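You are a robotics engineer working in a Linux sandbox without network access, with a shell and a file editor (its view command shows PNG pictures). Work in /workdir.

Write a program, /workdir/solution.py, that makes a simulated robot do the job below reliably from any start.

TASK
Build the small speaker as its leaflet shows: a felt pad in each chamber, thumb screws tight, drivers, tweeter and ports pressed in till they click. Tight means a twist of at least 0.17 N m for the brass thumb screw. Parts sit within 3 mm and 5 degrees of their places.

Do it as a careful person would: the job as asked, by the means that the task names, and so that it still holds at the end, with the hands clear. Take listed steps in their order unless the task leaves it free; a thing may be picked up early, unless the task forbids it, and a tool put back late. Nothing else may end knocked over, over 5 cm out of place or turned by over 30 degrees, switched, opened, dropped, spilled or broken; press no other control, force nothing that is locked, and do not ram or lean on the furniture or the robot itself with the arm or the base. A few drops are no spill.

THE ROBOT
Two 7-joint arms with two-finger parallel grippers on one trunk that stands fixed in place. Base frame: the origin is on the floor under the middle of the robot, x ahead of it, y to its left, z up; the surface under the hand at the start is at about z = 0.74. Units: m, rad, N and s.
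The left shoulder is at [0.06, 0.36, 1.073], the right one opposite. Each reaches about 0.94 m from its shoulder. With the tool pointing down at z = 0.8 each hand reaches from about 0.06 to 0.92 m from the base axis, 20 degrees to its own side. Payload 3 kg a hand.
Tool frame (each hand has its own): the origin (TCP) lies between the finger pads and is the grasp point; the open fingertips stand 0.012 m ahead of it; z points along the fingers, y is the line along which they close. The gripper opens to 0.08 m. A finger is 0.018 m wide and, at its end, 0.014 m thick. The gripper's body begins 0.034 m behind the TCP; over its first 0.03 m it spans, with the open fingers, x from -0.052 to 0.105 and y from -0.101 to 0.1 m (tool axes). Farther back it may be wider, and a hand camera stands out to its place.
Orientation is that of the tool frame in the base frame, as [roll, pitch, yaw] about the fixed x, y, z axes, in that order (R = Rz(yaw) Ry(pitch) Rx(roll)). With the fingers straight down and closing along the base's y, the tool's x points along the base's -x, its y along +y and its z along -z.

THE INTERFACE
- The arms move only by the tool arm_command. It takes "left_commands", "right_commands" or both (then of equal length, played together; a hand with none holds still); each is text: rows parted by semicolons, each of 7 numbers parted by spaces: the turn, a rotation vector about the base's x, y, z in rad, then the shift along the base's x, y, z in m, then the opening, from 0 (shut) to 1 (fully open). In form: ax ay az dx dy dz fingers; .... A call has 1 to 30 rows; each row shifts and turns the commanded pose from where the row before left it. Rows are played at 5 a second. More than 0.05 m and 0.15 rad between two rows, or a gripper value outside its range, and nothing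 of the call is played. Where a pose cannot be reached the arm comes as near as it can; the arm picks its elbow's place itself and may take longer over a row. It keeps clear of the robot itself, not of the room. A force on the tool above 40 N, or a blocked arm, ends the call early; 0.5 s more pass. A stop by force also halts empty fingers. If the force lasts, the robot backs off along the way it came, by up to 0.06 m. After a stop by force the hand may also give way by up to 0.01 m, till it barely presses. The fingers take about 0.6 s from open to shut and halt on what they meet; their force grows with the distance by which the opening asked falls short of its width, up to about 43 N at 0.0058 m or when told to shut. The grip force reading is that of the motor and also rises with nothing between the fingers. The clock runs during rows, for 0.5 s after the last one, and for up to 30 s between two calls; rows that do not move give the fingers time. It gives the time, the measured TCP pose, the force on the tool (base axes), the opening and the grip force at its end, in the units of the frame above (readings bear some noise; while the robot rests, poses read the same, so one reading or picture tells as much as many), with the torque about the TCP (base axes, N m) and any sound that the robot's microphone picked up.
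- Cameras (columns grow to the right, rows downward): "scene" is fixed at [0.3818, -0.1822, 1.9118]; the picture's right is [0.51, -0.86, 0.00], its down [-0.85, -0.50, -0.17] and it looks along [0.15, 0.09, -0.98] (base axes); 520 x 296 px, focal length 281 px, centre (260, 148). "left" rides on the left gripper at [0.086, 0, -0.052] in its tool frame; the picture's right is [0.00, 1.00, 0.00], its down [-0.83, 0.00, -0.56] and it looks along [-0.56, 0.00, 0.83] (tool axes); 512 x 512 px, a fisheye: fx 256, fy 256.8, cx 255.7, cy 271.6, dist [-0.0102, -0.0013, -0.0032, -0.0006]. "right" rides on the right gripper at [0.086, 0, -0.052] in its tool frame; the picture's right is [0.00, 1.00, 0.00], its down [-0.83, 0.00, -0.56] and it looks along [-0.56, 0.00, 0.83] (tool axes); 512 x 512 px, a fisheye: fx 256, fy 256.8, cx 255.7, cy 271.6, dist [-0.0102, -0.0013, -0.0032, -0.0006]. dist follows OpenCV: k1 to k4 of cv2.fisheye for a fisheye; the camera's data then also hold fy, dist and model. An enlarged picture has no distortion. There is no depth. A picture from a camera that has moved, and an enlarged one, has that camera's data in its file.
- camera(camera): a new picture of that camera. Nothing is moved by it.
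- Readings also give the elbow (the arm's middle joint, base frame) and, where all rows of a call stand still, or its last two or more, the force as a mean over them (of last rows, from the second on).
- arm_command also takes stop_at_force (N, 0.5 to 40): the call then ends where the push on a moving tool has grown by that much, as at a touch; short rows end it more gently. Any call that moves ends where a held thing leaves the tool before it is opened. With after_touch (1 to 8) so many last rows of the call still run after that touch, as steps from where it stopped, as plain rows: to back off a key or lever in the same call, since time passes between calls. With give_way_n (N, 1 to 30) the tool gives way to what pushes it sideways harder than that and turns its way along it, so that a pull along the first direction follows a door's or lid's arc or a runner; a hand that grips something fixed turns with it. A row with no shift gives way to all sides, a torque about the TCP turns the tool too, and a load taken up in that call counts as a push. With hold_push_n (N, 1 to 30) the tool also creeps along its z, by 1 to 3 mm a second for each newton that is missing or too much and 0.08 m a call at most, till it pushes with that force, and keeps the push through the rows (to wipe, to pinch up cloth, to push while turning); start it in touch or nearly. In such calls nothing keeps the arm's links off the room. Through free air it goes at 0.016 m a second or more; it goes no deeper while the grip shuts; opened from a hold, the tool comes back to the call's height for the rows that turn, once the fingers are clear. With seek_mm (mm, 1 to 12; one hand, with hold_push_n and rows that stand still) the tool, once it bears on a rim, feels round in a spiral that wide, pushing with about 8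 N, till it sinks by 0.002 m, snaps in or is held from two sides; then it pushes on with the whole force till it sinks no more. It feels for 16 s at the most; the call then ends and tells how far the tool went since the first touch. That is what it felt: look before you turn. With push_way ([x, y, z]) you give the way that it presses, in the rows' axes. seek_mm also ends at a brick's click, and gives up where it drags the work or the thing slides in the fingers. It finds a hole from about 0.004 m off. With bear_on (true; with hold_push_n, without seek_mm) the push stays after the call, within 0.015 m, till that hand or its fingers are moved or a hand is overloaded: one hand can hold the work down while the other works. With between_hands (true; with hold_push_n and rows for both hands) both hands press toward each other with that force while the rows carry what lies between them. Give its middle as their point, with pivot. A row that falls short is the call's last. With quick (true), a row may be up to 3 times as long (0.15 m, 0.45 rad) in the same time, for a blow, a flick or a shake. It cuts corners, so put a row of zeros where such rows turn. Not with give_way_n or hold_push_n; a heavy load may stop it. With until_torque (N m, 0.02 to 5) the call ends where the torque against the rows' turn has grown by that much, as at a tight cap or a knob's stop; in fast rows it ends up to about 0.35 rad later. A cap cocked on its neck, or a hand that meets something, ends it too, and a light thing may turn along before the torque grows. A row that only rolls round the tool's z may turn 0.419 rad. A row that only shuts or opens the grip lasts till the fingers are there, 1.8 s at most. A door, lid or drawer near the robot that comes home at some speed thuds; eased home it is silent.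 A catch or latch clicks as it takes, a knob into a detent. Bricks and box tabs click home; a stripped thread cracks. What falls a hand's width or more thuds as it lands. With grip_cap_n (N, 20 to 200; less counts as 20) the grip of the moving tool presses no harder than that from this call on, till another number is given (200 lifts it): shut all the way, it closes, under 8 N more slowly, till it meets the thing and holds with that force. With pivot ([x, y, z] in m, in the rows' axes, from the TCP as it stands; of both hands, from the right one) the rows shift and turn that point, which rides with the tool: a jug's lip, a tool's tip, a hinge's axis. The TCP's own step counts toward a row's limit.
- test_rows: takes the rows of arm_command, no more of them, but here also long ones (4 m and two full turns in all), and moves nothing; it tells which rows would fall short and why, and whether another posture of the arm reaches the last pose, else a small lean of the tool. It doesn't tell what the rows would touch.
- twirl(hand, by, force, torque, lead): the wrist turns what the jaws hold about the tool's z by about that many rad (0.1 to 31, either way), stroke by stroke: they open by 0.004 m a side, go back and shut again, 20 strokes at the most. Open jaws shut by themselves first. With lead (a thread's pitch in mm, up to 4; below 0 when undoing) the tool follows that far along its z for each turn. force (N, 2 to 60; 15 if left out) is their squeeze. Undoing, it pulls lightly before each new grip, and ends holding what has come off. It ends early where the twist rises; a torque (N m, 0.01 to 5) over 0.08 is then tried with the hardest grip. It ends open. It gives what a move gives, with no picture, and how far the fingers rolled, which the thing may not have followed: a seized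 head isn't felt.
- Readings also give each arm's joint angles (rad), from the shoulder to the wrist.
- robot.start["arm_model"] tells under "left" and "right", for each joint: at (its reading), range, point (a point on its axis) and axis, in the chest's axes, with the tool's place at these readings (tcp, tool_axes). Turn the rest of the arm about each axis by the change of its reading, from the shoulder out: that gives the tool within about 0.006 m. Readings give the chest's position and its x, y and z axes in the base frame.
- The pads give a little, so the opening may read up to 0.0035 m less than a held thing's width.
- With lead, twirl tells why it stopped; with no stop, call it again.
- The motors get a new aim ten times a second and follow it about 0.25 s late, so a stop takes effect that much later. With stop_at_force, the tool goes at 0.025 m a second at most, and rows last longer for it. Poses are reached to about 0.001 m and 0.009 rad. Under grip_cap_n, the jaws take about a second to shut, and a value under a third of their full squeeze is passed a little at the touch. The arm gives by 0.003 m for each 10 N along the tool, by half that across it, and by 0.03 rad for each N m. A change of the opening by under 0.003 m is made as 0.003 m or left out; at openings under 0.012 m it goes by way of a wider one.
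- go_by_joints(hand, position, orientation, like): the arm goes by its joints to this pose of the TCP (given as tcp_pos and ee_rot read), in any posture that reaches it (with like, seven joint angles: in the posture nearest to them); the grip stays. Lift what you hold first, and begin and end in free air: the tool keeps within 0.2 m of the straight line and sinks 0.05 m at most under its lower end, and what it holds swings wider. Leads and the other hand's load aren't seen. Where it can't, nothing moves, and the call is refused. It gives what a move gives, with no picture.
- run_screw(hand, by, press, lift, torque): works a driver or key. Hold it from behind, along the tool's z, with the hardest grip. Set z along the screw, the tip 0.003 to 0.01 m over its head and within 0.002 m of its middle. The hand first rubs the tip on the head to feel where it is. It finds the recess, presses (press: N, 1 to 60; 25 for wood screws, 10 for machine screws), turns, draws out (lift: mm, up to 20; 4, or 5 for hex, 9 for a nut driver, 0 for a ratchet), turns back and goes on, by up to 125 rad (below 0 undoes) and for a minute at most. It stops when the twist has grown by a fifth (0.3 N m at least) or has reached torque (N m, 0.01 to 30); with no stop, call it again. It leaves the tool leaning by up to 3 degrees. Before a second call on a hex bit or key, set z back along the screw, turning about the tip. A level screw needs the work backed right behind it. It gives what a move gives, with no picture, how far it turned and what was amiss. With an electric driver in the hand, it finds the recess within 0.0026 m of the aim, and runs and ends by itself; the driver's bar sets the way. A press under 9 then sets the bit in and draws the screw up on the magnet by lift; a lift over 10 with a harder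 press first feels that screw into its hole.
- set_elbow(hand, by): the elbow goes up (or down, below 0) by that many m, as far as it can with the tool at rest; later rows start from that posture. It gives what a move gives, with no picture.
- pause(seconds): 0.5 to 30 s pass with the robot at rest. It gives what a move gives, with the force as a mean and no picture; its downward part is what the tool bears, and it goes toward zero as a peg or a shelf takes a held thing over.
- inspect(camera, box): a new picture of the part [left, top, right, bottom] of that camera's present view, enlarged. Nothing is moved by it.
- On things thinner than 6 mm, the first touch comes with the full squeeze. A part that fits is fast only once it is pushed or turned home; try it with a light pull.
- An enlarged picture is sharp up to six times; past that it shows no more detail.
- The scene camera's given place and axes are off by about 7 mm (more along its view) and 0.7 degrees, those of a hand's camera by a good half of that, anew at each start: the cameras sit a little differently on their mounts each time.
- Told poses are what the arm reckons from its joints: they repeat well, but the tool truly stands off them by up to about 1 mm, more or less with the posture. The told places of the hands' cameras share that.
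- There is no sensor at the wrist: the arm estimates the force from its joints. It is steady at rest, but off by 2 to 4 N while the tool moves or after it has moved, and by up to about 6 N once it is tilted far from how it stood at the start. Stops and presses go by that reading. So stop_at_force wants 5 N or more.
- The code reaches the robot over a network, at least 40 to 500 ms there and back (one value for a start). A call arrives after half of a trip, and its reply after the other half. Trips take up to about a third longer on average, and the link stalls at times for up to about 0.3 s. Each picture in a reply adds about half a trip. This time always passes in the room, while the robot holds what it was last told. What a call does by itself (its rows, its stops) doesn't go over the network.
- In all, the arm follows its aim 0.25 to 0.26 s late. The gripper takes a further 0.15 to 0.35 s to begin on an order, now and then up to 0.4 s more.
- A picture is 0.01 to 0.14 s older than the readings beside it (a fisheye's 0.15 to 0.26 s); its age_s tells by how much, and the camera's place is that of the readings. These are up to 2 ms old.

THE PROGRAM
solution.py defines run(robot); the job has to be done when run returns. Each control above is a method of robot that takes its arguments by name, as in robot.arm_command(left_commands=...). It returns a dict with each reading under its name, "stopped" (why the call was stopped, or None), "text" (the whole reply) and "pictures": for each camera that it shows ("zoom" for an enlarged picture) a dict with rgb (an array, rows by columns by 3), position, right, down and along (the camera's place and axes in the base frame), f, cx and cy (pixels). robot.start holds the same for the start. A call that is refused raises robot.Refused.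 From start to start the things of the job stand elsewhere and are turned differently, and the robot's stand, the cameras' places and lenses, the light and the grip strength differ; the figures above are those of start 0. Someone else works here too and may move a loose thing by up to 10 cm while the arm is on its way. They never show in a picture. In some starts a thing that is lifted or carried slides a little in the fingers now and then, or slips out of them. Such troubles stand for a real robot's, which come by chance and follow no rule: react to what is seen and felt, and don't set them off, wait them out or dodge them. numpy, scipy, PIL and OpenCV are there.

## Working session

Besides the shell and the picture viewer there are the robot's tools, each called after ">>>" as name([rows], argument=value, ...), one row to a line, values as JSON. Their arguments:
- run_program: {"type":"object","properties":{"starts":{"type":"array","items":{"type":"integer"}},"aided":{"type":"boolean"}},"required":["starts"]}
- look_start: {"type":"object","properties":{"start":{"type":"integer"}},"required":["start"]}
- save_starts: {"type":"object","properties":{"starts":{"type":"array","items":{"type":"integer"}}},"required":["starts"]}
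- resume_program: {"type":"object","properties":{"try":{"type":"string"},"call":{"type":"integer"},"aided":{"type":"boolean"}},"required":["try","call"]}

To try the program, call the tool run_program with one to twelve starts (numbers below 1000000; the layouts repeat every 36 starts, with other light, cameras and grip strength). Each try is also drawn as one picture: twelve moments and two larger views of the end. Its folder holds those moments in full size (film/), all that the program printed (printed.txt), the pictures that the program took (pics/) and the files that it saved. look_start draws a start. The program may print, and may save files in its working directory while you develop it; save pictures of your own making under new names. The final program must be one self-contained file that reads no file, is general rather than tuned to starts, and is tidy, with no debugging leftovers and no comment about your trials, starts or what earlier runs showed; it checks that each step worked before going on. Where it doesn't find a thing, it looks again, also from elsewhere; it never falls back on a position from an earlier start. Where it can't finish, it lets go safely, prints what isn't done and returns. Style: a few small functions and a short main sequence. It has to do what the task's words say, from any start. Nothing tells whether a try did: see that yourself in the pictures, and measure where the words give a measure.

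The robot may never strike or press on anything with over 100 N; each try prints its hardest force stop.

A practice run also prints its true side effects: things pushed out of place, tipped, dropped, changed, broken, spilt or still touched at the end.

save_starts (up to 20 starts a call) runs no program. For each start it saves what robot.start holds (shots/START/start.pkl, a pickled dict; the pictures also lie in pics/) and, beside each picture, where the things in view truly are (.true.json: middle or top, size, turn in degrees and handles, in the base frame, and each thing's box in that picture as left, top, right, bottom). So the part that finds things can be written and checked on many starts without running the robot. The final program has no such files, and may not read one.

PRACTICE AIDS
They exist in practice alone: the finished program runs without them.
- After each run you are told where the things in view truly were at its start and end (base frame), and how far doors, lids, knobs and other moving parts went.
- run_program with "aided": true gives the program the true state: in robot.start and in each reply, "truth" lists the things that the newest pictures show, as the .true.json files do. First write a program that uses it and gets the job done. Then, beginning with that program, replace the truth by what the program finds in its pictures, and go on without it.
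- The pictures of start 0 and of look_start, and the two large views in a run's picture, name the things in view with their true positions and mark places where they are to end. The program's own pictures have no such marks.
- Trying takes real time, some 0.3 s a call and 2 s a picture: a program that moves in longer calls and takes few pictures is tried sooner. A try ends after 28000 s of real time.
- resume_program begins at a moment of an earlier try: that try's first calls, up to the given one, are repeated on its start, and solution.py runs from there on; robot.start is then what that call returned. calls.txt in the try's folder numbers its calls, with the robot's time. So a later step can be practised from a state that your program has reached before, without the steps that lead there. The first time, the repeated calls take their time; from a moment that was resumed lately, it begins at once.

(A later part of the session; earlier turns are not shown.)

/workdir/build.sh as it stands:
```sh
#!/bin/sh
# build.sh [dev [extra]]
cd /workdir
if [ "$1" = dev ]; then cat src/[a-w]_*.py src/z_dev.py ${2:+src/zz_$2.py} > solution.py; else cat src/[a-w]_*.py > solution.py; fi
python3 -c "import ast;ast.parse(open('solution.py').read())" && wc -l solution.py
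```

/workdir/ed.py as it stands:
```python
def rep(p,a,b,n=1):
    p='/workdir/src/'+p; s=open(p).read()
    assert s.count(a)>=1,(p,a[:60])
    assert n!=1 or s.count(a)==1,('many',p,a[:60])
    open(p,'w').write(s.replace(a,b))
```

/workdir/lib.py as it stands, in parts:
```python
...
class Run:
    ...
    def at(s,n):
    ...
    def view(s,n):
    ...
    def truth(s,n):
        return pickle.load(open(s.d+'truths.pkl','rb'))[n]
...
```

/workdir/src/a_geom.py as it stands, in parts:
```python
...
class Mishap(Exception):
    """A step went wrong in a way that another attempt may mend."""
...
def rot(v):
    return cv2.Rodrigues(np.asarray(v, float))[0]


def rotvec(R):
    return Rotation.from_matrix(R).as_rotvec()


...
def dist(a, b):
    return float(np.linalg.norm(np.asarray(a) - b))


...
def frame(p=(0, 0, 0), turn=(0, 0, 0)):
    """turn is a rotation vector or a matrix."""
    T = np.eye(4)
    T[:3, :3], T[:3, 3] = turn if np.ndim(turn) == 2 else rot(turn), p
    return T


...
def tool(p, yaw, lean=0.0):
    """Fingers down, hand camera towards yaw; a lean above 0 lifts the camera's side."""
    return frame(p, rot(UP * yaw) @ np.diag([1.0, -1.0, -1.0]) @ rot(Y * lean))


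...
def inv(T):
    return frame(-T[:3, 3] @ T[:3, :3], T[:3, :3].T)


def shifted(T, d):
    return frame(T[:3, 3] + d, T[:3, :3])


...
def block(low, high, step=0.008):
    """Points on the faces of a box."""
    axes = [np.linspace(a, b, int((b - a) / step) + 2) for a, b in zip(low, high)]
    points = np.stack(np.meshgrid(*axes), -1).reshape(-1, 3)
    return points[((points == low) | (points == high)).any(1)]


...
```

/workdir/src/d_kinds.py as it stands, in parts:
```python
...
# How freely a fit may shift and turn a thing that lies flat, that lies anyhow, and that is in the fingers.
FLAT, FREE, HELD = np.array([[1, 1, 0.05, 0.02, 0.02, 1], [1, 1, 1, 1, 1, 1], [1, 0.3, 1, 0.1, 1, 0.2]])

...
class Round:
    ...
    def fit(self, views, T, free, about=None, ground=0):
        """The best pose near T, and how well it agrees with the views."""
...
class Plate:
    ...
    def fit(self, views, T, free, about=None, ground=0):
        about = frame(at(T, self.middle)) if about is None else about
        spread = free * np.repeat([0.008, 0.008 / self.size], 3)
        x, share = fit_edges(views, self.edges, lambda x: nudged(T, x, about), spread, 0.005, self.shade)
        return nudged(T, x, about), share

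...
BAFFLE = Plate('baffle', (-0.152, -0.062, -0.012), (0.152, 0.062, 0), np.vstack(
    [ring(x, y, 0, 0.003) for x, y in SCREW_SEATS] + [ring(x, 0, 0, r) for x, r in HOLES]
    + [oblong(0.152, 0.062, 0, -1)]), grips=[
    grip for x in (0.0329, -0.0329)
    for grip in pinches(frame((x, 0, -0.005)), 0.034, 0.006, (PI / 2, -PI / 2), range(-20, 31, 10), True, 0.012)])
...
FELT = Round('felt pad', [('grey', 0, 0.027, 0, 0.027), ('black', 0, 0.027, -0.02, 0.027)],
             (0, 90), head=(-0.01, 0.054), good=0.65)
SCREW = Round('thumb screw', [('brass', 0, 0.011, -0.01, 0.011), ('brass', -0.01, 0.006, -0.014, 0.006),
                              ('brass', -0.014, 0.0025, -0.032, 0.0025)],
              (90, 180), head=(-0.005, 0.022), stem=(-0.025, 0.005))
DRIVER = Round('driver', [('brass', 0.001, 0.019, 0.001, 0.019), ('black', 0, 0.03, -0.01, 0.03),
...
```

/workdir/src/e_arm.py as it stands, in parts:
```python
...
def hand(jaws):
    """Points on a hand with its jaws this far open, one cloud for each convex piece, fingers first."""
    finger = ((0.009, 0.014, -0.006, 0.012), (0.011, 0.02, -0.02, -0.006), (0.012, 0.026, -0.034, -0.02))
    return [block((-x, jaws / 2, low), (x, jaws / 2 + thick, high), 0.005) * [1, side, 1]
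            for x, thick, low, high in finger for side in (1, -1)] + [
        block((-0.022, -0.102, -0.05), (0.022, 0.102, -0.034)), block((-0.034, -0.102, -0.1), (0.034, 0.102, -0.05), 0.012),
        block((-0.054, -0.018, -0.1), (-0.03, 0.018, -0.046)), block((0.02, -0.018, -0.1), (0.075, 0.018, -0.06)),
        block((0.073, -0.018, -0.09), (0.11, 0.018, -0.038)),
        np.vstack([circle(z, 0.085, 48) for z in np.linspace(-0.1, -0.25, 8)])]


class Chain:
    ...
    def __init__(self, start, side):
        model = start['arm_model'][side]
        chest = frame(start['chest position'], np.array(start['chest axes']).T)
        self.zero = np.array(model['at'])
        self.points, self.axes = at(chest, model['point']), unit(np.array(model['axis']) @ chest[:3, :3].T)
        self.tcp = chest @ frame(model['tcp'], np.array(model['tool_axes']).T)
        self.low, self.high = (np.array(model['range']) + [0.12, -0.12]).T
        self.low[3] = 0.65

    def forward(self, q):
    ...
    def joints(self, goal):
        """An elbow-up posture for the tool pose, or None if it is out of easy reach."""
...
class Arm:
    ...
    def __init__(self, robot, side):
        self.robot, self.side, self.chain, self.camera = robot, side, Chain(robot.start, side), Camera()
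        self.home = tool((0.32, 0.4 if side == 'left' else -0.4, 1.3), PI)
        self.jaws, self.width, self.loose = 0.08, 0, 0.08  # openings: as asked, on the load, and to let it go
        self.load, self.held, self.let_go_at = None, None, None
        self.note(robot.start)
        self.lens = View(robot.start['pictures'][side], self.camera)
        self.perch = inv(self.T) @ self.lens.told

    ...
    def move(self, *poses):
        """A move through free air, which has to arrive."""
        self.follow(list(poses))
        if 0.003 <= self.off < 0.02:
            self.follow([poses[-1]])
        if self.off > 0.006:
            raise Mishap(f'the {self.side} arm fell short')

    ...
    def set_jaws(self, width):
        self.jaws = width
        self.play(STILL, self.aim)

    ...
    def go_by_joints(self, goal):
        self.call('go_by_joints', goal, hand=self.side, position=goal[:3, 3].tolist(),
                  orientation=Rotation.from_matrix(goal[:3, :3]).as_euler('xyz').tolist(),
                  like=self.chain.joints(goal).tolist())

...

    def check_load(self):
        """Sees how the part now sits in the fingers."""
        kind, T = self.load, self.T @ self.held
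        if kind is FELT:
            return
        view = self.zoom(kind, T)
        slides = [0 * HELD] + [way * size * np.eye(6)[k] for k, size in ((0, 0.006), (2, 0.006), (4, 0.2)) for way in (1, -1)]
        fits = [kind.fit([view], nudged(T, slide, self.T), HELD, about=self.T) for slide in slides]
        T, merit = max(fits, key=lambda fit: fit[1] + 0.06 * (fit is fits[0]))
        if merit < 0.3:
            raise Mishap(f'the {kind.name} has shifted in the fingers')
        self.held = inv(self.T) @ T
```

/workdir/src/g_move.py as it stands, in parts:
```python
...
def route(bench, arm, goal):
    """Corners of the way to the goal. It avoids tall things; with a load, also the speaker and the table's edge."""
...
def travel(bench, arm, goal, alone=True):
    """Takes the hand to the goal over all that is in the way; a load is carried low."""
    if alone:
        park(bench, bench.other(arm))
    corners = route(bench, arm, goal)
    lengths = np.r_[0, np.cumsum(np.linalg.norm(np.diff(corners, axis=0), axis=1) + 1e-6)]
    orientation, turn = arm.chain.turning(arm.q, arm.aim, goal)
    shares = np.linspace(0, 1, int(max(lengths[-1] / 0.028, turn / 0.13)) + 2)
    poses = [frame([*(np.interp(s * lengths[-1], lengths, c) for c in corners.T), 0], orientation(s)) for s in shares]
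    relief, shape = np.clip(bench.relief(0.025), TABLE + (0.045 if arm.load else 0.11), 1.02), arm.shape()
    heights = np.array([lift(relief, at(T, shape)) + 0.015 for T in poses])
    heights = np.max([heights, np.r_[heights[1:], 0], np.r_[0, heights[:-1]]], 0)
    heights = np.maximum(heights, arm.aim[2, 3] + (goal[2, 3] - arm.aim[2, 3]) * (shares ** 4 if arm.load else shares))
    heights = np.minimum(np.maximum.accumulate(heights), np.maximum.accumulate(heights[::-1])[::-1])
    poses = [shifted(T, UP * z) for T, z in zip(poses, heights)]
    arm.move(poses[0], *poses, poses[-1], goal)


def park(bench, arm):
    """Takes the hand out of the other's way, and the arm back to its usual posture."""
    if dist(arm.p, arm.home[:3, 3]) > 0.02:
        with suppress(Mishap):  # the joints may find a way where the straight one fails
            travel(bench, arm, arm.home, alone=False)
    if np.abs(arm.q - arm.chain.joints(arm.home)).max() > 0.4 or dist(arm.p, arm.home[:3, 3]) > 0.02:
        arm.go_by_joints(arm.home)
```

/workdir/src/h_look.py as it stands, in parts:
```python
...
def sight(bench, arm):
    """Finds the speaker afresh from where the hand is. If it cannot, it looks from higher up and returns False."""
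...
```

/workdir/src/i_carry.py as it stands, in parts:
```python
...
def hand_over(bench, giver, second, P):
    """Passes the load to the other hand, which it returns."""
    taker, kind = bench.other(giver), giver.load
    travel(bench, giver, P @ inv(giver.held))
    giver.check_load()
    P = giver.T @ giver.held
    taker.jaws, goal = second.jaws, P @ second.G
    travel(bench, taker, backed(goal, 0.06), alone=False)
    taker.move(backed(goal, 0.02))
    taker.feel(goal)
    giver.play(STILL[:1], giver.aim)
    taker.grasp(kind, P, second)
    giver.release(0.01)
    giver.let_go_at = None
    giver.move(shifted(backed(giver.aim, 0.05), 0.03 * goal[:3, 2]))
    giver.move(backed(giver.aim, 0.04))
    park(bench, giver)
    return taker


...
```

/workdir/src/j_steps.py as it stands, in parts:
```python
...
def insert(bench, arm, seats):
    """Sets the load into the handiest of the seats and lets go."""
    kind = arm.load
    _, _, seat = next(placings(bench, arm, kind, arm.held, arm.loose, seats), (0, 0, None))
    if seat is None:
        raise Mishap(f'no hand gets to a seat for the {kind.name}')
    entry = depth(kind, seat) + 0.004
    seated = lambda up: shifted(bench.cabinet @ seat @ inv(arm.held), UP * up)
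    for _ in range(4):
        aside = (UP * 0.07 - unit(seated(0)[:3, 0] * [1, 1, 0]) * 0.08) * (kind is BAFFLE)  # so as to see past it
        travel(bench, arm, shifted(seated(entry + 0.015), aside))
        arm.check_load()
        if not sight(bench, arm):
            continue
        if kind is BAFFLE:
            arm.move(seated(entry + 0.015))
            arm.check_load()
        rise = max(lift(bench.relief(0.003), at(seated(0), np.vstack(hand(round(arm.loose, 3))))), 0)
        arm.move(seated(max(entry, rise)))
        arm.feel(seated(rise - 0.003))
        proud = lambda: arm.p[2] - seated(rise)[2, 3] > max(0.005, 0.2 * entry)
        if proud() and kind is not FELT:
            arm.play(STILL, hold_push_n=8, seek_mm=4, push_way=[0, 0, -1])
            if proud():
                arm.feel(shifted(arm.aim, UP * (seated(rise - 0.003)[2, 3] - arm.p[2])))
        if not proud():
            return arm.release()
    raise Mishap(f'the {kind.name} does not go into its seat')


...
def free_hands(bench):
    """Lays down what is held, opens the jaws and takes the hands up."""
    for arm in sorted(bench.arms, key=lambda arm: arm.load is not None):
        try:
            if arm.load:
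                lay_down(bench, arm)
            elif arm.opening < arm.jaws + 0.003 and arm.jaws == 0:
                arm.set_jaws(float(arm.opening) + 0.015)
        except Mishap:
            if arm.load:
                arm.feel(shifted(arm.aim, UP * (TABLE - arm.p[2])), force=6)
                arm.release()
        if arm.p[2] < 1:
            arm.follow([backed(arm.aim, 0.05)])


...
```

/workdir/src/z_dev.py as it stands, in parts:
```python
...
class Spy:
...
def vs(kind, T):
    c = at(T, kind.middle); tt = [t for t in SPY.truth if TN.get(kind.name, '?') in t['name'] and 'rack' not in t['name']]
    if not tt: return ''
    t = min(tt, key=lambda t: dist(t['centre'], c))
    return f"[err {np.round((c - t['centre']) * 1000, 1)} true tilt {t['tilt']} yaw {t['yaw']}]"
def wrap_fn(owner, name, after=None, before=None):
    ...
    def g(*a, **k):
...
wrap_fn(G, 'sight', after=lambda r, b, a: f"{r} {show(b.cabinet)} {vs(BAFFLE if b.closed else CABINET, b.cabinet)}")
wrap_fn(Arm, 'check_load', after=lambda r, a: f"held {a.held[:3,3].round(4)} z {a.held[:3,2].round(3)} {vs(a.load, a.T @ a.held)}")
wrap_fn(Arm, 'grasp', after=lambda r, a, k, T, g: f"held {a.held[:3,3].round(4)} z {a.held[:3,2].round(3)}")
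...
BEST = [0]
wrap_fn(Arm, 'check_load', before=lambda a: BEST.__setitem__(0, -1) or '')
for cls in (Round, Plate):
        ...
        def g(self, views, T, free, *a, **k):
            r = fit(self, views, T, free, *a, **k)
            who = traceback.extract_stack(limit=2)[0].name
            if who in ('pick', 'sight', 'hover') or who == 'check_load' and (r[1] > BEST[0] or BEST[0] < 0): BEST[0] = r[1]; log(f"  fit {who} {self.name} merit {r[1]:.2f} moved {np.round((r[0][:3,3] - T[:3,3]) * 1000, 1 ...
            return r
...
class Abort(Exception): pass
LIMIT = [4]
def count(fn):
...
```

```bash
cd /workdir && for s in 3 5 10 12; do grep -A14 "^> insert" runs/018_start$s/log.txt | grep -v "fit check" | head -1 >/dev/null; awk '/^> insert/{c++} c==1' runs/018_start$s/log.txt | grep -v "fit check\|camera" | sed -n '2,10p' | sed 's/ q7 .* || rot/ rot/; s/ g[0-9.]* M.*//; s/moved.*\[err/[err/; s/ t[0-9.]* / /; s/true tilt//' | cut -c1-130; done
```

```text
  #48 arm_c22 L p[0.477,0.0616,0.9442] F[-1.5,1.8,-4.7] w0.0343 rot[3.14, -0.171, 1.601]
< check_load 0s held [0.0006 0.0317 0.0038] z [ 0.172  0.005 -0.985] [err [-1.3 -0.2  0.6]  0 yaw 2.0]
  fit sight cabinet merit 0.95 [err [-1.2 -0.2  0. ]  0 yaw 2.0]
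< sight 0s True [0.5058 0.1418 0.84  ] yaw 1.8 tilt 0 [err [-1.2 -0.2  0. ]  0 yaw 2.0]
  #51 arm_c4 L p[0.4755,0.1395,0.8739] F[0.8,0.8,-2.5] w0.0343 rot[3.131, -0.171, 1.616]
< check_load 0s held [0.0012 0.0314 0.0033] z [ 0.171  0.006 -0.985] [err [-1.1 -0.4  0.2]  0 yaw 3.0]
  #53 arm_c2 L p[0.4758,0.1393,0.8584] F[0.1,0.8,-3.6] w0.0343 rot[3.131, -0.171, 1.616]
  #54 arm_c5 L p[0.476,0.1389,0.8484] F[0.2,0.4,-1.4] w0.0343 rot[3.119, -0.171, 1.62]
  #55 arm_c2 L p[0.4756,0.1418,0.8419] F[1.2,1.1,-3.9] w0.0343 rot[-3.131, -0.159, 1.578]
  #48 arm_c21 L p[0.4686,-0.0677,0.9427] F[0.3,0.5,-1.3] w0.0337 rot[-3.141, 0.003, 1.647]
< check_load 0s held [-0.0028 -0.0324  0.0016] z [ 0.001  0.001 -1.   ] [err [ 0.5 -2.   1.2]  0 yaw -176.0]
  fit sight cabinet merit 0.91 [err [ 0.1 -2.8  0.5]  0 yaw 4.0]
< sight 0s True [0.4292 0.0082 0.8405] yaw 4.5 tilt 0 [err [ 0.1 -2.8  0.5]  0 yaw 4.0]
  #51 arm_c5 L p[0.4605,0.0139,0.8732] F[0.6,0.0,-2.5] w0.0337 rot[-3.14, -0.003, 1.646]
< check_load 0s held [-0.0029 -0.0324  0.0016] z [ 0.001  0.002 -1.   ] [err [ 0.4 -2.4  0.7]  0 yaw -176.0]
  #53 arm_c2 L p[0.4605,0.0139,0.8578] F[0.0,1.7,-1.3] w0.0337 rot[-3.14, -0.003, 1.646]
  #54 arm_c5 L p[0.4616,0.0139,0.8425] F[-1.7,2.3,-2.6] w0.0338 rot[-3.138, 0.0, 1.644]
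  #55 arm_c2 L p[0.4617,0.0139,0.8427] F[-1.4,2.3,0.3] w0.0439 rot[-3.14, 0.0, 1.644]
  #51 arm_c22 R p[0.4618,0.0961,0.9401] F[1.7,-0.2,-2.6] w0.0338 rot[3.138, 0.002, -1.387]
< check_load 0s held [-0.0005  0.0328 -0.0017] z [ 0.004  0.005 -1.   ] [err [-0.5  0.7  0.9]  0 yaw 10.0]
  fit sight cabinet merit 0.83 [err [ 0.6  1.4 -0.2]  0 yaw -169.0]
< sight 0s True [0.4426 0.0104 0.8398] yaw 11.1 tilt 0 [err [ 0.6  1.4 -0.2]  0 yaw -169.0]
  #54 arm_c5 R p[0.4756,0.0166,0.8701] F[1.1,-0.8,-1.1] w0.0338 rot[3.138, 0.0, -1.374]
< check_load 1s held [-0.0001  0.033  -0.0007] z [ 0.004  0.004 -1.   ] [err [0.3 0.3 1. ]  0 yaw 12.0]
  #56 arm_c2 R p[0.4755,0.0166,0.8558] F[0.6,-0.3,-2.2] w0.0338 rot[3.133, -0.004, -1.377]
  #57 arm_c5 R p[0.4763,0.0172,0.851] F[1.4,0.2,-1.8] w0.0338 rot[3.136, -0.002, -1.377]
  #58 arm_c2 R p[0.4744,0.013,0.8386] F[0.8,-0.2,-2.4] w0.0338 rot[3.141, 0.0, -1.377]
  #53 arm_c30 L p[0.6793,0.0079,0.9444] F[-0.2,1.3,-2.1] w0.0339 rot[-3.096, -0.129, 2.791]
  #54 arm_c6 L p[0.671,0.0058,0.9444] F[-0.1,0.1,-1.3] w0.0339 rot[-3.142, -0.171, -3.138]
< check_load 0s held [-0.0008  0.0312  0.0037] z [ 0.133  0.01  -0.991] [err [ 1.8 -1.1  0.7]  2 yaw 90.0]
  fit sight cabinet merit 0.96 [err [ 1.9 -1.8 -0.3]  0 yaw -90.0]
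< sight 0s True [0.5909 0.0372 0.8397] yaw 90.0 tilt 0 [err [ 1.9 -1.8 -0.3]  0 yaw -90.0]
  #57 arm_c5 L p[0.5908,0.0074,0.8743] F[-0.7,-0.5,-1.5] w0.0339 rot[3.131, -0.136, -3.14]
< check_load 0s held [-0.0008  0.0314  0.0038] z [ 0.13   0.01  -0.991] [err [ 1.1 -1.2  0.8]  0 yaw 90.0]
  #59 arm_c2 L p[0.5905,0.0072,0.8594] F[-0.1,-1.0,-0.9] w0.0339 rot[3.131, -0.136, -3.14]
  #60 arm_c5 L p[0.5911,0.0068,0.8444] F[-0.4,-0.9,-1.4] w0.0339 rot[3.135, -0.131, -3.14]
```

```bash
cd /workdir && python3 - <<'E'
from ed import rep
rep('e_arm.py','''    finger = ((0.009, 0.014, -0.006, 0.012), (0.011, 0.02, -0.02, -0.006), (0.012, 0.026, -0.034, -0.02))
    return [block((-x, jaws / 2, low), (x, jaws / 2 + thick, high), 0.005) * [1, side, 1]
            for x, thick, low, high in finger for side in (1, -1)] + [''','''    finger = (((-0.009, 0, -0.006), (0.009, 0.014, 0.012)), ((-0.011, 0.005, -0.02), (0.011, 0.02, -0.006)),
              ((-0.012, 0.012, -0.034), (0.012, 0.026, -0.02)))
    return [(block(low, high, 0.005) + Y * jaws / 2) * [1, side, 1] for low, high in finger for side in (1, -1)] + [''')
rep('d_kinds.py',"(90, 180), head=(-0.005, 0.022), stem=(-0.025, 0.005))","(90, 69, 180), head=(-0.005, 0.022), stem=(-0.027, 0.005))")
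rep('d_kinds.py',"[1, 0.3, 1, 0.1, 1, 0.2]])","[1, 0.3, 1, 0.1, 1, 0.01]])")
rep('j_steps.py','''            elif arm.opening < arm.jaws + 0.003 and arm.jaws == 0:
                arm.set_jaws(float(arm.opening) + 0.015)''','''            elif arm.opening > arm.jaws + 0.001:
                arm.set_jaws(min(arm.opening + 0.015, 0.08))''')
rep('i_carry.py','''    giver.check_load()
''','''    giver.check_load(0.6)
''')
rep('e_arm.py','''    def check_load(self):
        """Sees how the part now sits in the fingers."""
        kind, T = self.load, self.T @ self.held
        if kind is FELT:
            return
''','''    def check_load(self, least=0.3):
        """Sees how the part now sits in the fingers, and tells whether it was made out."""
        kind, T = self.load, self.T @ self.held
        if kind is FELT:
            return True
''')
rep('e_arm.py','''        if merit < 0.3:
            raise Mishap(f'the {kind.name} has shifted in the fingers')
        self.held = inv(self.T) @ T
''','''        if merit > least:
            self.held = inv(self.T) @ T
        return merit > least
''')
rep('j_steps.py','''        arm.check_load()
        if not sight(bench, arm):
            continue
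        if kind is BAFFLE:
            arm.move(seated(entry + 0.015))
            arm.check_load()
''','''        if not sight(bench, arm):
            continue
        if kind is BAFFLE:
            arm.move(seated(entry + 0.015))
        if not arm.check_load():
            raise Mishap(f'the {kind.name} has shifted in the fingers')
''')
rep('e_arm.py','''        self.low[3] = 0.65
''','''        self.low[3], self.low[6], self.high[6] = 0.65, self.low[6] + 0.28, self.high[6] - 0.28
''')
rep('e_arm.py','''        self.jaws, self.width, self.loose = ''','''        self.upright = shifted(self.home, (0.24, -0.25 * self.home[1, 3], -0.24))  # the upper arm stands upright here
        self.jaws, self.width, self.loose = ''')
rep('g_move.py','''    corners = route(bench, arm, goal)
''','''    if abs(arm.q[2]) > 1.2 and not arm.load and goal is not arm.upright:  # the shoulder has wound itself up
        travel(bench, arm, arm.upright, alone=False)
        arm.go_by_joints(arm.upright)
    corners = route(bench, arm, goal)
''')
rep('g_move.py','''    """Takes the hand out of the other's way, and the arm back to its usual posture."""
    if dist(arm.p, arm.home[:3, 3]) > 0.02:
        with suppress(Mishap):  # the joints may find a way where the straight one fails
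            travel(bench, arm, arm.home, alone=False)
    if np.abs(arm.q - arm.chain.joints(arm.home)).max() > 0.4 or dist(arm.p, arm.home[:3, 3]) > 0.02:
        arm.go_by_joints(arm.home)
''','''    """Takes the hand out of the other's way; by the joints, if the straight way fails."""
    if dist(arm.p, arm.home[:3, 3]) > 0.02:
        try:
            travel(bench, arm, arm.home, alone=False)
        except Mishap:
            arm.go_by_joints(arm.home)
''')
rep('z_dev.py',"wrap_fn(Arm, 'check_load', before=lambda a: BEST","wrap_fn(Arm, 'check_load', before=lambda a, *_: BEST")
rep('z_dev.py','''after=lambda r, a: f"held''','''after=lambda r, a, *_: f"{r} held''')
E
cat > t29.py <<'E'
from lib import *
r=Run(18,10); b=r.at(100)
for arm in b.arms: print(arm.upright[:3,3],arm.chain.joints(arm.upright))
for k in (97,119):
    v=r.view(k); a=v.arm; T=v.tool@inv(min(SCREW.grips,key=lambda g:dist(inv(g.G)[:3,2],[-1,0,0])).G); tr=[t for t in r.truth(k) if 'screw' in t['name']]
    T2,m=SCREW.fit([v],T,HELD,about=v.tool); c=at(T2,SCREW.middle); t=min(tr,key=lambda t:dist(t['centre'],c)); print(m,c-t['centre'],T2[:3,2])
E
python3 t29.py; sed -i 's/^> check_load//' lq.sh; sed -i 's/fit check_load\\|^< sight/^> check_load\\|^< sight/' lq.sh; cat lq.sh;./build.sh dev late
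```

```text
[0.56 0.3  1.06] [ 0.1067 -0.118   0.0127  2.2365  0.0018  1.023   0.1182]
[ 0.56 -0.3   1.06] [ 0.1061 -0.1186  0.0127  2.2375  0.0018  1.0227  0.1182]
0.15593789669205496 [ 0.0027 -0.001   0.0014] [ 0.0023 -0.706   0.7082]
0.19920967946282783 [-0.0006  0.0012  0.0001] [0.0071 0.8106 0.5855]
#!/bin/sh
# quiet log: without plain moves
/workdir/lg.sh "$@" | grep -v "^  #[0-9]* a[0-9]* [^{[]*\[[^]]*\] F\[[^]]*\] w[0-9.]* q7 [-0-9.]* *$" | grep -v "^> check_load\|^< sight\|^> free_h\|^> insert\|^    \|^< grasp" | sed 's/ turned \[[^]]*\]//; s/true tilt/tt/'
1499 solution.py
```

```bash
cd /workdir && sed -i 's/^LIMIT = \[4\]/LIMIT = [7]/' src/z_dev.py && ./build.sh dev late
```

```text
1499 solution.py
```

>>> run_program(starts=[3,5,10,12], aided=true)

```text
start 3: the program ran to its end; ended at 503 s after 198 calls; force stops 0; side effects: cs screw3 is still touched; picture: runs/019_start3/film.png
truly, at the start (base frame, m): small speaker cabinet middle [0.507, 0.142, 0.79], turned 2.0 degrees; window brace middle [0.496, 0.369, 0.787], turned -118.0 degrees; window brace middle [0.542, 0.345, 0.787], turned -118.0 degrees; felt pad middle [0.7, 0.407, 0.75], turned -94.0 degrees; felt pad middle [0.735, 0.249, 0.75], turned 15.0 degrees; felt pad middle [0.802, 0.343, 0.75], turned 17.0 degrees; small baffle middle [0.754, 0.03, 0.768], turned -89.0 degrees; brass thumb screw middle [0.56, -0.052, 0.751], turned 157.0 degrees; brass thumb screw middle [0.407, -0.019, 0.751], turned -68.0 degrees; brass thumb screw middle [0.619, -0.094, 0.751], turned 104.0 degrees; brass thumb screw middle [0.795, -0.16, 0.751], turned -167.0 degrees; cone driver middle [0.41, -0.144, 0.762], turned 72.0 degrees; cone driver middle [0.469, -0.401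, 0.762], turned -87.0 degrees; dome tweeter middle [0.568, -0.314, 0.753], turned 51.0 degrees; port tube middle [0.642, -0.017, 0.755], turned -22.0 degrees; port tube middle [0.862, -0.214, 0.755], turned 3.0 degrees
truly, at the end (base frame, m): small speaker cabinet middle [0.507, 0.142, 0.79], turned 2.0 degrees; window brace middle [0.496, 0.369, 0.787], turned -118.0 degrees; window brace middle [0.542, 0.345, 0.787], turned -118.0 degrees; felt pad middle [0.7, 0.407, 0.75], turned -94.0 degrees; felt pad middle [0.735, 0.249, 0.75], turned 15.0 degrees; felt pad middle [0.802, 0.343, 0.75], turned 17.0 degrees; small baffle middle [0.507, 0.142, 0.834], turned 2.0 degrees; brass thumb screw middle [0.56, -0.052, 0.751], turned 157.0 degrees; brass thumb screw middle [0.407, -0.019, 0.751], turned -68.0 degrees; brass thumb screw middle [0.619, -0.094, 0.751], turned 104.0 degrees; brass thumb screw middle [0.533, -0.214, 0.909], turned -29.0 degrees; cone driver middle [0.41, -0.144, 0.762], turned 72.0 degrees; cone driver middle [0.469, -0.401, 0.762], turned -87.0 degrees; dome tweeter middle [0.568, -0.314, 0.753], turned 51.0 degrees; port tube middle [0.642, -0.017, 0.755], turned -22.0 degrees; port tube middle [0.862, -0.214, 0.755], turned 3.0 degrees
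Trying again, as the right arm fell short.
Trying again, as the thumb screw has to be laid down elsewhere first.
Trying again, as the right arm fell short.
Trying again, as the thumb screw is no longer there.
Trying again, as the right arm fell short.
Trying again, as the right arm fell short.
Trying again, as the right arm fell short.
Trying again, as the right arm fell short.
ABORT

start 5: the program ran to its end; ended at 1189 s after 262 calls; force stops 0; side effects: none; picture: runs/019_start5/film.png
truly, at the start (base frame, m): small speaker cabinet middle [0.429, 0.011, 0.79], turned 4.0 degrees; window brace middle [0.577, 0.366, 0.787], turned -96.0 degrees; window brace middle [0.629, 0.36, 0.787], turned -96.0 degrees; felt pad middle [0.812, 0.397, 0.75], turned 178.0 degrees; felt pad middle [0.49, 0.17, 0.75], turned -88.0 degrees; felt pad middle [0.756, 0.289, 0.75], turned 147.0 degrees; small baffle middle [0.728, 0.076, 0.768], turned -84.0 degrees; brass thumb screw middle [0.843, -0.222, 0.751], turned 18.0 degrees; brass thumb screw middle [0.384, -0.373, 0.751], turned 111.0 degrees; brass thumb screw middle [0.645, -0.333, 0.751], turned -83.0 degrees; brass thumb screw middle [0.79, -0.138, 0.751], turned -63.0 degrees; cone driver middle [0.486, -0.253, 0.762], turned 139.0 degrees; cone driver middle [0.614, -0.141, 0.762], turned 74.0 degrees; dome tweeter middle [0.564, -0.435, 0.753], turned -87.0 degrees; port tube middle [0.743, -0.438, 0.755], turned -76.0 degrees; port tube middle [0.712, -0.139, 0.755], turned -16.0 degrees
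truly, at the end (base frame, m): small speaker cabinet middle [0.425, 0.013, 0.79], turned 5.0 degrees; window brace middle [0.577, 0.366, 0.787], turned -96.0 degrees; window brace middle [0.629, 0.36, 0.787], turned -96.0 degrees; felt pad middle [0.812, 0.397, 0.75], turned 178.0 degrees; felt pad middle [0.49, 0.17, 0.75], turned -88.0 degrees; felt pad middle [0.756, 0.289, 0.75], turned 147.0 degrees; small baffle middle [0.425, 0.014, 0.834], turned -175.0 degrees; brass thumb screw middle [0.56, -0.015, 0.839], turned 59.0 degrees; brass thumb screw middle [0.384, -0.373, 0.751], turned 111.0 degrees; brass thumb screw middle [0.291, 0.041, 0.839], turned -82.0 degrees; brass thumb screw middle [0.552, 0.066, 0.839], turned 132.0 degrees; cone driver middle [0.486, -0.253, 0.762], turned 139.0 degrees; cone driver middle [0.614, -0.141, 0.762], turned 74.0 degrees; dome tweeter middle [0.564, -0.435, 0.753], turned -87.0 degrees; port tube middle [0.743, -0.438, 0.755], turned -76.0 degrees; port tube middle [0.711, -0.141, 0.755], turned -63.0 degrees
Trying again, as the thumb screw has to be laid down elsewhere first.
Trying again, as the thumb screw has to be laid down elsewhere first.
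Trying again, as the thumb screw has to be laid down elsewhere first.
Trying again, as the thumb screw has to be laid down elsewhere first.
  delta = np.subtract(stop, start, dtype=type(dt))
TypeError: unsupported operand type(s) for -: 'NoneType' and 'float'

start 10: the program ran to its end; ended at 568 s after 208 calls; force stops 0; side effects: cs screw1 is still touched; picture: runs/019_start10/film.png
truly, at the start (base frame, m): small speaker cabinet middle [0.442, 0.009, 0.79], turned -169.0 degrees; window brace middle [0.466, 0.223, 0.787], turned -93.0 degrees; window brace middle [0.518, 0.22, 0.787], turned -93.0 degrees; felt pad middle [0.766, 0.122, 0.75], turned 13.0 degrees; felt pad middle [0.908, 0.222, 0.75], turned -53.0 degrees; felt pad middle [0.771, 0.21, 0.75], turned -150.0 degrees; small baffle middle [0.741, -0.083, 0.768], turned -86.0 degrees; brass thumb screw middle [0.857, -0.413, 0.751], turned -126.0 degrees; brass thumb screw middle [0.532, -0.448, 0.751], turned 77.0 degrees; brass thumb screw middle [0.591, -0.151, 0.751], turned 17.0 degrees; brass thumb screw middle [0.578, -0.461, 0.751], turned 2.0 degrees; cone driver middle [0.616, -0.363, 0.762], turned 143.0 degrees; cone driver middle [0.425, -0.353, 0.762], turned -145.0 degrees; dome tweeter middle [0.566, -0.227, 0.753], turned 16.0 degrees; port tube middle [0.665, -0.518, 0.755], turned -36.0 degrees; port tube middle [0.795, -0.464, 0.755], turned -32.0 degrees
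truly, at the end (base frame, m): small speaker cabinet middle [0.442, 0.009, 0.79], turned -169.0 degrees; window brace middle [0.466, 0.223, 0.787], turned -93.0 degrees; window brace middle [0.518, 0.22, 0.787], turned -93.0 degrees; felt pad middle [0.766, 0.122, 0.75], turned 13.0 degrees; felt pad middle [0.908, 0.222, 0.75], turned -53.0 degrees; felt pad middle [0.771, 0.21, 0.75], turned -150.0 degrees; small baffle middle [0.442, 0.008, 0.834], turned 11.0 degrees; brass thumb screw middle [0.857, -0.413, 0.751], turned -126.0 degrees; brass thumb screw middle [0.531, -0.336, 0.892], turned 151.0 degrees; brass thumb screw middle [0.591, -0.151, 0.751], turned 17.0 degrees; brass thumb screw middle [0.578, -0.461, 0.751], turned 2.0 degrees; cone driver middle [0.616, -0.363, 0.762], turned 143.0 degrees; cone driver middle [0.425, -0.353, 0.762], turned -145.0 degrees; dome tweeter middle [0.566, -0.227, 0.753], turned 16.0 degrees; port tube middle [0.665, -0.518, 0.755], turned -36.0 degrees; port tube middle [0.795, -0.464, 0.755], turned -32.0 degrees
Trying again, as the thumb screw has to be laid down elsewhere first.
Trying again, as the thumb screw slipped out.
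Trying again, as the right arm fell short.
Trying again, as the right arm fell short.
Trying again, as the right arm fell short.
Trying again, as the right arm fell short.
Trying again, as the right arm fell short.
Trying again, as the right arm fell short.
ABORT

start 12: the program ran to its end; ended at 1204 s after 301 calls; force stops 0; side effects: cs screw3 is still touched; picture: runs/019_start12/film.png
truly, at the start (base frame, m): small speaker cabinet middle [0.589, 0.039, 0.79], turned -90.0 degrees; window brace middle [0.539, 0.319, 0.787], turned -89.0 degrees; window brace middle [0.591, 0.32, 0.787], turned -89.0 degrees; felt pad middle [0.39, 0.27, 0.75], turned -46.0 degrees; felt pad middle [0.781, 0.372, 0.75], turned -97.0 degrees; felt pad middle [0.677, 0.284, 0.75], turned 49.0 degrees; small baffle middle [0.749, -0.001, 0.768], turned -86.0 degrees; brass thumb screw middle [0.563, -0.246, 0.751], turned -53.0 degrees; brass thumb screw middle [0.548, -0.449, 0.751], turned -33.0 degrees; brass thumb screw middle [0.42, -0.126, 0.751], turned 107.0 degrees; brass thumb screw middle [0.42, -0.322, 0.751], turned 99.0 degrees; cone driver middle [0.447, -0.03, 0.762], turned 123.0 degrees; cone driver middle [0.327, -0.226, 0.762], turned 126.0 degrees; dome tweeter middle [0.856, -0.355, 0.753], turned 155.0 degrees; port tube middle [0.938, -0.225, 0.755], turned 105.0 degrees; port tube middle [0.472, -0.399, 0.755], turned -146.0 degrees
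truly, at the end (base frame, m): small speaker cabinet middle [0.585, 0.042, 0.79], turned -90.0 degrees; window brace middle [0.539, 0.319, 0.787], turned -89.0 degrees; window brace middle [0.591, 0.32, 0.787], turned -89.0 degrees; felt pad middle [0.39, 0.27, 0.75], turned -46.0 degrees; felt pad middle [0.781, 0.372, 0.75], turned -97.0 degrees; felt pad middle [0.677, 0.284, 0.75], turned 49.0 degrees; small baffle middle [0.585, 0.042, 0.834], turned 90.0 degrees; brass thumb screw middle [0.563, -0.246, 0.751], turned -53.0 degrees; brass thumb screw middle [0.626, -0.089, 0.839], turned 40.0 degrees; brass thumb screw middle [0.625, 0.173, 0.839], turned -74.0 degrees; brass thumb screw middle [0.441, -0.289, 0.857], turned -76.0 degrees; cone driver middle [0.447, -0.03, 0.762], turned 123.0 degrees; cone driver middle [0.327, -0.226, 0.762], turned 126.0 degrees; dome tweeter middle [0.856, -0.355, 0.753], turned 155.0 degrees; port tube middle [0.938, -0.225, 0.755], turned 105.0 degrees; port tube middle [0.472, -0.399, 0.755], turned -146.0 degrees
Trying again, as the right arm fell short.
Trying again, as the thumb screw slipped out.
Trying again, as the thumb screw has to be laid down elsewhere first.
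Trying again, as the right arm fell short.
Trying again, as the right arm fell short.
Trying again, as the right arm fell short.
Trying again, as the thumb screw is no longer there.
Trying again, as the right arm fell short.
ABORT
```

```bash
cd /workdir; for s in 3 10 12; do echo == $s; grep -B1 "fell short" runs/019_start$s/log.txt | grep -v "^--" | sed 's/ F\[[^]]*\]//; s/right hand out of reach.*can: //; s/ (1 is at the shoulder)//; s/ g[0-9.]* M.*//' | cut -c1-270 | head -10; done; tail -12 runs/019_start5/log.txt | cut -c1-160 | grep -v "^ *[~^]"
```

```text
== 3
  #78 arm_c22 t254.2 R p[0.6686,-0.1828,0.8277] w0.0034 q7 -0.684  ['the right forearm leant on something,up to 76 N','hardest press of base,trunk or arm so far: 55 N','stopped in row 12 (right hand): the arm was blocked'] || [-0.553, 0.778, 0.775, 2.059, -0.202, 0.298,
!! hand_over: the right arm fell short
  #112 arm_c30 t327.1 R p[0.6012,-0.2184,0.8336] w0.0038 q7 0.445  ['the right forearm leant on something,up to 52 N','hardest press of base,trunk or arm so far: 55 N','stopped in row 12 (right hand): the arm was blocked (forearm on something outside)'] || [-0.691, 0.62
!! hand_over: the right arm fell short
  #138 arm_c30 t378.2 R p[0.6078,-0.2158,0.8324] w0.0038 q7 0.529  ['the right forearm leant on something,up to 42 N','hardest press of base,trunk or arm so far: 55 N','stopped in row 14 (right hand): the arm was blocked (forearm on something outside)'] || [-0.649, 0.62
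!! hand_over: the right arm fell short
  #155 arm_c30 t411.3 R p[0.6293,-0.2251,0.8375] w0.0036 q7 0.358  ['the right forearm leant on something,up to 61 N','hardest press of base,trunk or arm so far: 55 N','stopped in row 15 (right hand): the arm was blocked (forearm on something outside)'] || [-0.675, 0.65
!! hand_over: the right arm fell short
  #172 arm_c30 t447.4 R p[0.6254,-0.2299,0.8337] w0.0038 q7 0.339  ['the right forearm leant on something,up to 40 N','hardest press of base,trunk or arm so far: 55 N','stopped in row 14 (right hand): the arm was blocked (forearm on something outside)'] || [-0.637, 0.62
!! hand_over: the right arm fell short
== 10
  #109 arm_c30 t337.7 R p[0.5464,-0.1889,0.8617] w0.0035 q7 -0.098  ['the right forearm leant on something,up to 28 N','stopped in row 22 (right hand): the arm was blocked (forearm on something outside)'] || [-1.091, 0.963, 1.251, 2.601, 0.33, -0.23, -0.098] || rot[2.27
!! hand_over: the right arm fell short
  #126 arm_c30 t373.8 R p[0.4932,-0.2683,0.8481] w0.0034 q7 -0.267  ['the right forearm leant on something,up to 32 N','stopped in row 17 (right hand): the arm was blocked (forearm on something outside)'] || [-1.306, 0.803, 1.391, 2.658, 1.127, -0.103, -0.267] || rot[2.
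!! hand_over: the right arm fell short
  #143 arm_c30 t410.6 R p[0.4819,-0.2688,0.8485] w0.0035 q7 -0.494  ['the right forearm leant on something,up to 119 N','hardest press of base,trunk or arm so far: 111 N','stopped in row 18 (right hand): the arm was blocked'] || [-1.319, 0.801, 1.422, 2.646, 1.356, -0.1
!! hand_over: the right arm fell short
  #160 arm_c27 t451.0 R p[0.6384,-0.2634,0.9011] w0.0035 q7 0.286  ['the right forearm leant on something,up to 47 N','hardest press of base,trunk or arm so far: 111 N','stopped in row 24 (right hand): the arm was blocked (forearm on something outside)'] || [-0.953, 0.9
!! hand_over: the right arm fell short
  #178 arm_c30 t494.8 R p[0.4791,-0.2514,0.8427] w0.0035 q7 0.955  ['the right forearm leant on something,up to 45 N','hardest press of base,trunk or arm so far: 111 N','stopped in row 16 (right hand): the arm was blocked (forearm on something outside)'] || [-1.232, 0.6
!! hand_over: the right arm fell short
== 12
  #86 arm_c22 t323.1 R p[0.4013,-0.3333,1.0733] w0.0419 q7 -0.883  ['the right forearm leant on something,up to 24 N','stopped in row 14 (right hand): the arm was blocked'] || [0.314, -0.684, -0.421, 2.693, 0.223, 1.112, -0.883] || rot[2.794, 0.311, -2.431]
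!! hand_over: the right arm fell short
  #141 arm_c24 t481.1 R p[0.5229,-0.2918,0.8174] w0.0029 q7 -0.803  ['the right forearm leant on something,up to 29 N','stopped in row 12 (right hand): the arm was blocked (forearm on something outside)'] || [-0.812, 0.438, 0.827, 2.506, 0.079, 0.347, -0.803] || rot[2.8
!! hand_over: the right arm fell short
  #158 arm_c18 t523.5 R p[0.4485,-0.2495,0.8168] w0.0029 q7 -0.915  ['the right forearm leant on something,up to 43 N','hardest press of base,trunk or arm so far: 41 N','stopped in row 9 (right hand): the arm was blocked (forearm on something outside)'] || [-0.941, 0.37
!! hand_over: the right arm fell short
  #175 arm_c18 t566.2 R p[0.4594,-0.2454,0.8162] w0.0029 q7 -0.852  ['the right forearm leant on something,up to 39 N','hardest press of base,trunk or arm so far: 41 N','stopped in row 9 (right hand): the arm was blocked (forearm on something outside)'] || [-0.89, 0.389
!! hand_over: the right arm fell short
  #176 arm_c24 t572.1 R p[0.4593,-0.2392,0.7929] w0.0029 q7 -2.114  ['the right forearm leant on something,up to 26 N','hardest press of base,trunk or arm so far: 41 N','stopped in row 24 (right hand): the arm was blocked (forearm on something outside)'] || [-0.794, 0.5
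!! lay_down: the right arm fell short
    travel(bench, arm, backed(T @ grip.G, 0.05))
  File "solution.py", line 930, in travel
    orientation, turn = arm.chain.turning(arm.q, arm.aim, goal)
  File "solution.py", line 601, in turning
    way = [self.forward(step)[0][:3, :3] for step in np.linspace(q, self.joints(goal), 12)]
    delta = np.subtract(stop, start, dtype=type(dt))
TypeError: unsupported operand type(s) for -: 'NoneType' and 'float'
```

```bash
cd /workdir && sed -n 78,79p runs/019_start3/calls.txt | cut -c1-300; cat > t33.py <<'E'
from lib import *
for s in (3,10,12):
    r=Run(19,s); b=r.at(100); print(s,b.low)
    rows=[]
    for l in r.log:
        m=re.match(r'  #(\d+) .* R p(\[[^]]*\]).* \|\| (\[[^]]*\]) \|\| rot(\[[^]]*\])',l)
        if m:
            P=b.arms[1].chain.forward(np.array(eval(m[3])))[1]
            rows.append((P[3,1],m[1],'leant' in l,P[3].round(2),P[4].round(2),P[6].round(2)))
    for x in [x for x in rows if x[2]][:4]+sorted([x for x in rows if not x[2]],key=lambda x:x[0])[:2]: print('  ',*x[1:])
c=b.arms[1].chain; print(c.forward(np.zeros(7))[1].round(3)); print(c.forward(np.zeros(7))[2].round(2))
E
python3 t33.py
```

```text
78 254.2 s arm_command
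79 257.0 s arm_command
3 [ 0.212 -0.558]
   78 True [ 0.31 -0.45  1.26] [ 0.55 -0.29  0.99] [ 0.65 -0.23  0.92]
   112 True [ 0.28 -0.46  1.3 ] [ 0.46 -0.3   0.99] [ 0.58 -0.26  0.92]
   113 True [ 0.32 -0.36  1.28] [ 0.58 -0.26  1.  ] [ 0.66 -0.22  0.9 ]
   138 True [ 0.28 -0.45  1.3 ] [ 0.47 -0.29  1.  ] [ 0.58 -0.26  0.92]
   98 False [ 0.31 -0.45  1.26] [ 0.59 -0.28  1.05] [ 0.66 -0.22  0.94]
   95 False [ 0.33 -0.45  1.23] [ 0.6  -0.28  1.  ] [ 0.66 -0.22  0.89]
10 [ 0.214 -0.654]
   109 True [ 0.26 -0.57  1.23] [ 0.4  -0.28  1.  ] [ 0.51 -0.26  0.93]
   126 True [ 0.2  -0.57  1.28] [ 0.39 -0.32  1.04] [ 0.46 -0.33  0.92]
   127 True [ 0.21 -0.32  1.36] [ 0.37 -0.25  1.  ] [ 0.44 -0.2   0.9 ]
   143 True [ 0.2  -0.57  1.28] [ 0.4  -0.32  1.05] [ 0.45 -0.33  0.92]
   198 False [ 0.22 -0.49  1.32] [ 0.41 -0.52  0.98] [ 0.48 -0.44  0.89]
   205 False [ 0.22 -0.49  1.32] [ 0.41 -0.52  0.98] [ 0.48 -0.44  0.89]
12 [ 0.214 -0.56 ]
   86 True [-0.06 -0.44  1.37] [ 0.31 -0.42  1.26] [ 0.4  -0.38  1.16]
   141 True [ 0.23 -0.45  1.34] [ 0.44 -0.35  1.02] [ 0.52 -0.33  0.91]
   142 True [ 0.23 -0.36  1.35] [ 0.37 -0.3   0.99] [ 0.44 -0.24  0.88]
   158 True [ 0.21 -0.44  1.35] [ 0.36 -0.32  1.01] [ 0.45 -0.28  0.91]
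   181 False [ 0.09 -0.43  1.39] [ 0.36 -0.29  1.14] [ 0.44 -0.24  1.04]
   180 False [ 0.09 -0.43  1.39] [ 0.36 -0.29  1.14] [ 0.44 -0.24  1.04]
[[ 0.06  -0.36   1.073]
 [ 0.06  -0.36   1.073]
 [ 0.06  -0.36   1.389]
 [ 0.142 -0.36   1.389]
 [ 0.06  -0.36   1.773]
 [ 0.06  -0.36   1.773]
 [-0.028 -0.36   1.88 ]]
[[ 0.  0.  1.]
 [ 0.  1.  0.]
 [ 0. -0.  1.]
 [ 0.  1. -0.]
 [-0.  0.  1.]
 [ 0.  1. -0.]
 [-0.  0.  1.]]
```

```bash
cd /workdir && grep -h -B1 "go_by" runs/019_start*/log.txt runs/018_start*/log.txt | grep "#" | sed 's/ F\[[^]]*\]//; s/ g[0-9.]* M.*//; s/ w0[0-9.]* q7 [-0-9.]*//' | cut -c1-170 | head -12; python3 t29.py | head -2; cat > t34.py <<'E'
from lib import *
# how well does min-norm IK predict the arm?
def sim(c,q,A,B,W,k,rest):
    q=q.copy(); n=int(max(dist(A[:3,3],B[:3,3])/0.02,np.linalg.norm(rotvec(B[:3,:3]@A[:3,:3].T))/0.07))+2
    for s in np.linspace(0,1,n)[1:]:
        G=frame(A[:3,3]+(B[:3,3]-A[:3,3])*s,rot(s*rotvec(B[:3,:3]@A[:3,:3].T))@A[:3,:3])
        for _ in range(2):
            T,P,ax=c.forward(q); miss=np.r_[G[:3,3]-T[:3,3],rotvec(G[:3,:3]@T[:3,:3].T)]; J=np.r_[np.cross(ax,T[:3,3]-P).T,ax.T]
            back=W[:,None]*J.T@np.linalg.inv(J*W@J.T+1e-6*np.eye(6)); q+=back@miss+k*(np.eye(7)-back@J)@(rest-q)
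    return q
D=[]
for s in (5,12):
    r=Run(19,s); b=r.at(100); prev={}
    for l in r.log:
        m=re.match(r'  #(\d+) (\w+) .* ([LR]) p(\[[^]]*\]).* \|\| (\[[^]]*\]) \|\| rot(\[[^]]*\])',l)
        if m:
            c=b.arms[m[3]=='R'].chain; q=np.array(eval(m[5]))
            if m[3] in prev and m[2].startswith('arm') and 'stopped' not in l and 'reach' not in l:
                q0=prev[m[3]]; A,B=c.forward(q0)[0],c.forward(q)[0]
                if np.abs(q-q0).max()>0.3 and abs(q[6]-q0[6])<2: D.append((c,q0,A,B,q,m[1]))
            prev[m[3]]=q
print(len(D)); D=D[::2]
for k in (0,0.01,0.03):
    E=np.array([np.abs(sim(c,q0,A,B,np.ones(7),k,(c.low+c.high)/2)-q).max() for c,q0,A,B,q,_ in D]); print(k,np.percentile(E,[50,75,90,100]))
E
python3 t34.py
```

```text
  #185 arm_c12 t515.1 R p[0.5591,-0.3001,1.0599]  ['hardest press of base,trunk or arm so far: 111 N'] || [-1.698, 0.403, 1.909, 2.222, -0.429, 1.1, 0.442] || rot[3.142, 
  #186 go_by t519.2 R p[0.5599,-0.3001,1.0605]  ['hardest press of base,trunk or arm so far: 111 N'] || [0.07, -0.12, 0.049, 2.239, 0.009, 1.019, 0.108] || rot[3.14, 0.00
  #74 arm_c13 t286.3 R p[0.5597,-0.3005,1.0594]   || [-0.923, -0.22, 1.0, 2.231, 0.215, 1.045, -0.038] || rot[3.14, -0.005, 3.136]
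  #75 go_by t289.2 R p[0.5602,-0.3,1.0597]   || [0.105, -0.117, 0.016, 2.238, 0.0, 1.021, 0.119] || rot[-3.14, 0.002, 3.141]
  #183 arm_c15 t591.5 R p[0.5608,-0.2989,1.0595]  ['hardest press of base,trunk or arm so far: 41 N'] || [-2.0, 0.215, 2.161, 2.234, -0.209, 1.033, 0.276] || rot[-3.141, 
  #184 go_by t596.2 R p[0.5606,-0.3,1.0599]  ['hardest press of base,trunk or arm so far: 41 N'] || [0.093, -0.117, 0.028, 2.236, 0.0, 1.023, 0.117] || rot[-3.138, 0.0, -
  #198 arm_c25 t640.9 L p[0.5594,0.2997,1.0614]  ['hardest press of base,trunk or arm so far: 41 N'] || [-1.81, 0.307, 1.997, 2.225, -0.318, 1.07, 0.365] || rot[3.141, -0
  #199 go_by t645.5 L p[0.5598,0.3003,1.0603]  ['hardest press of base,trunk or arm so far: 41 N'] || [0.023, -0.12, 0.096, 2.238, 0.014, 1.021, 0.108] || rot[3.141, 0.00
  #226 arm_c10 t853.9 R p[0.5597,-0.2988,1.0594]  ['hardest press of base,trunk or arm so far: 41 N'] || [-1.258, -0.459, 1.272, 2.213, 0.489, 1.124, -0.241] || rot[3.142
  #227 go_by t857.5 R p[0.5595,-0.3003,1.0595]  ['hardest press of base,trunk or arm so far: 41 N'] || [0.096, -0.12, 0.021, 2.241, 0.005, 1.018, 0.115] || rot[3.138, 0.0
  #269 arm_c11 t1116.0 R p[0.5617,-0.3009,1.0604]  ['hardest press of base,trunk or arm so far: 41 N'] || [-1.41, -0.717, 1.325, 2.18, 0.737, 1.267, -0.426] || rot[3.138,
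  #270 go_by t1119.7 R p[0.5602,-0.3,1.0598]  ['hardest press of base,trunk or arm so far: 41 N'] || [0.075, -0.115, 0.044, 2.234, 0.005, 1.028, 0.117] || rot[3.142, -0.0
[0.56 0.3  1.06] [ 0.1067 -0.118   0.0127  2.2365  0.0018  1.023   0.1182]
[ 0.56 -0.3   1.06] [ 0.1061 -0.1186  0.0127  2.2375  0.0018  1.0227  0.1182]
137
0 [0.0124 0.0288 0.0927 2.1789]
0.01 [0.0628 0.1433 0.2681 2.4589]
0.03 [0.1592 0.3212 0.4378 2.6558]
```

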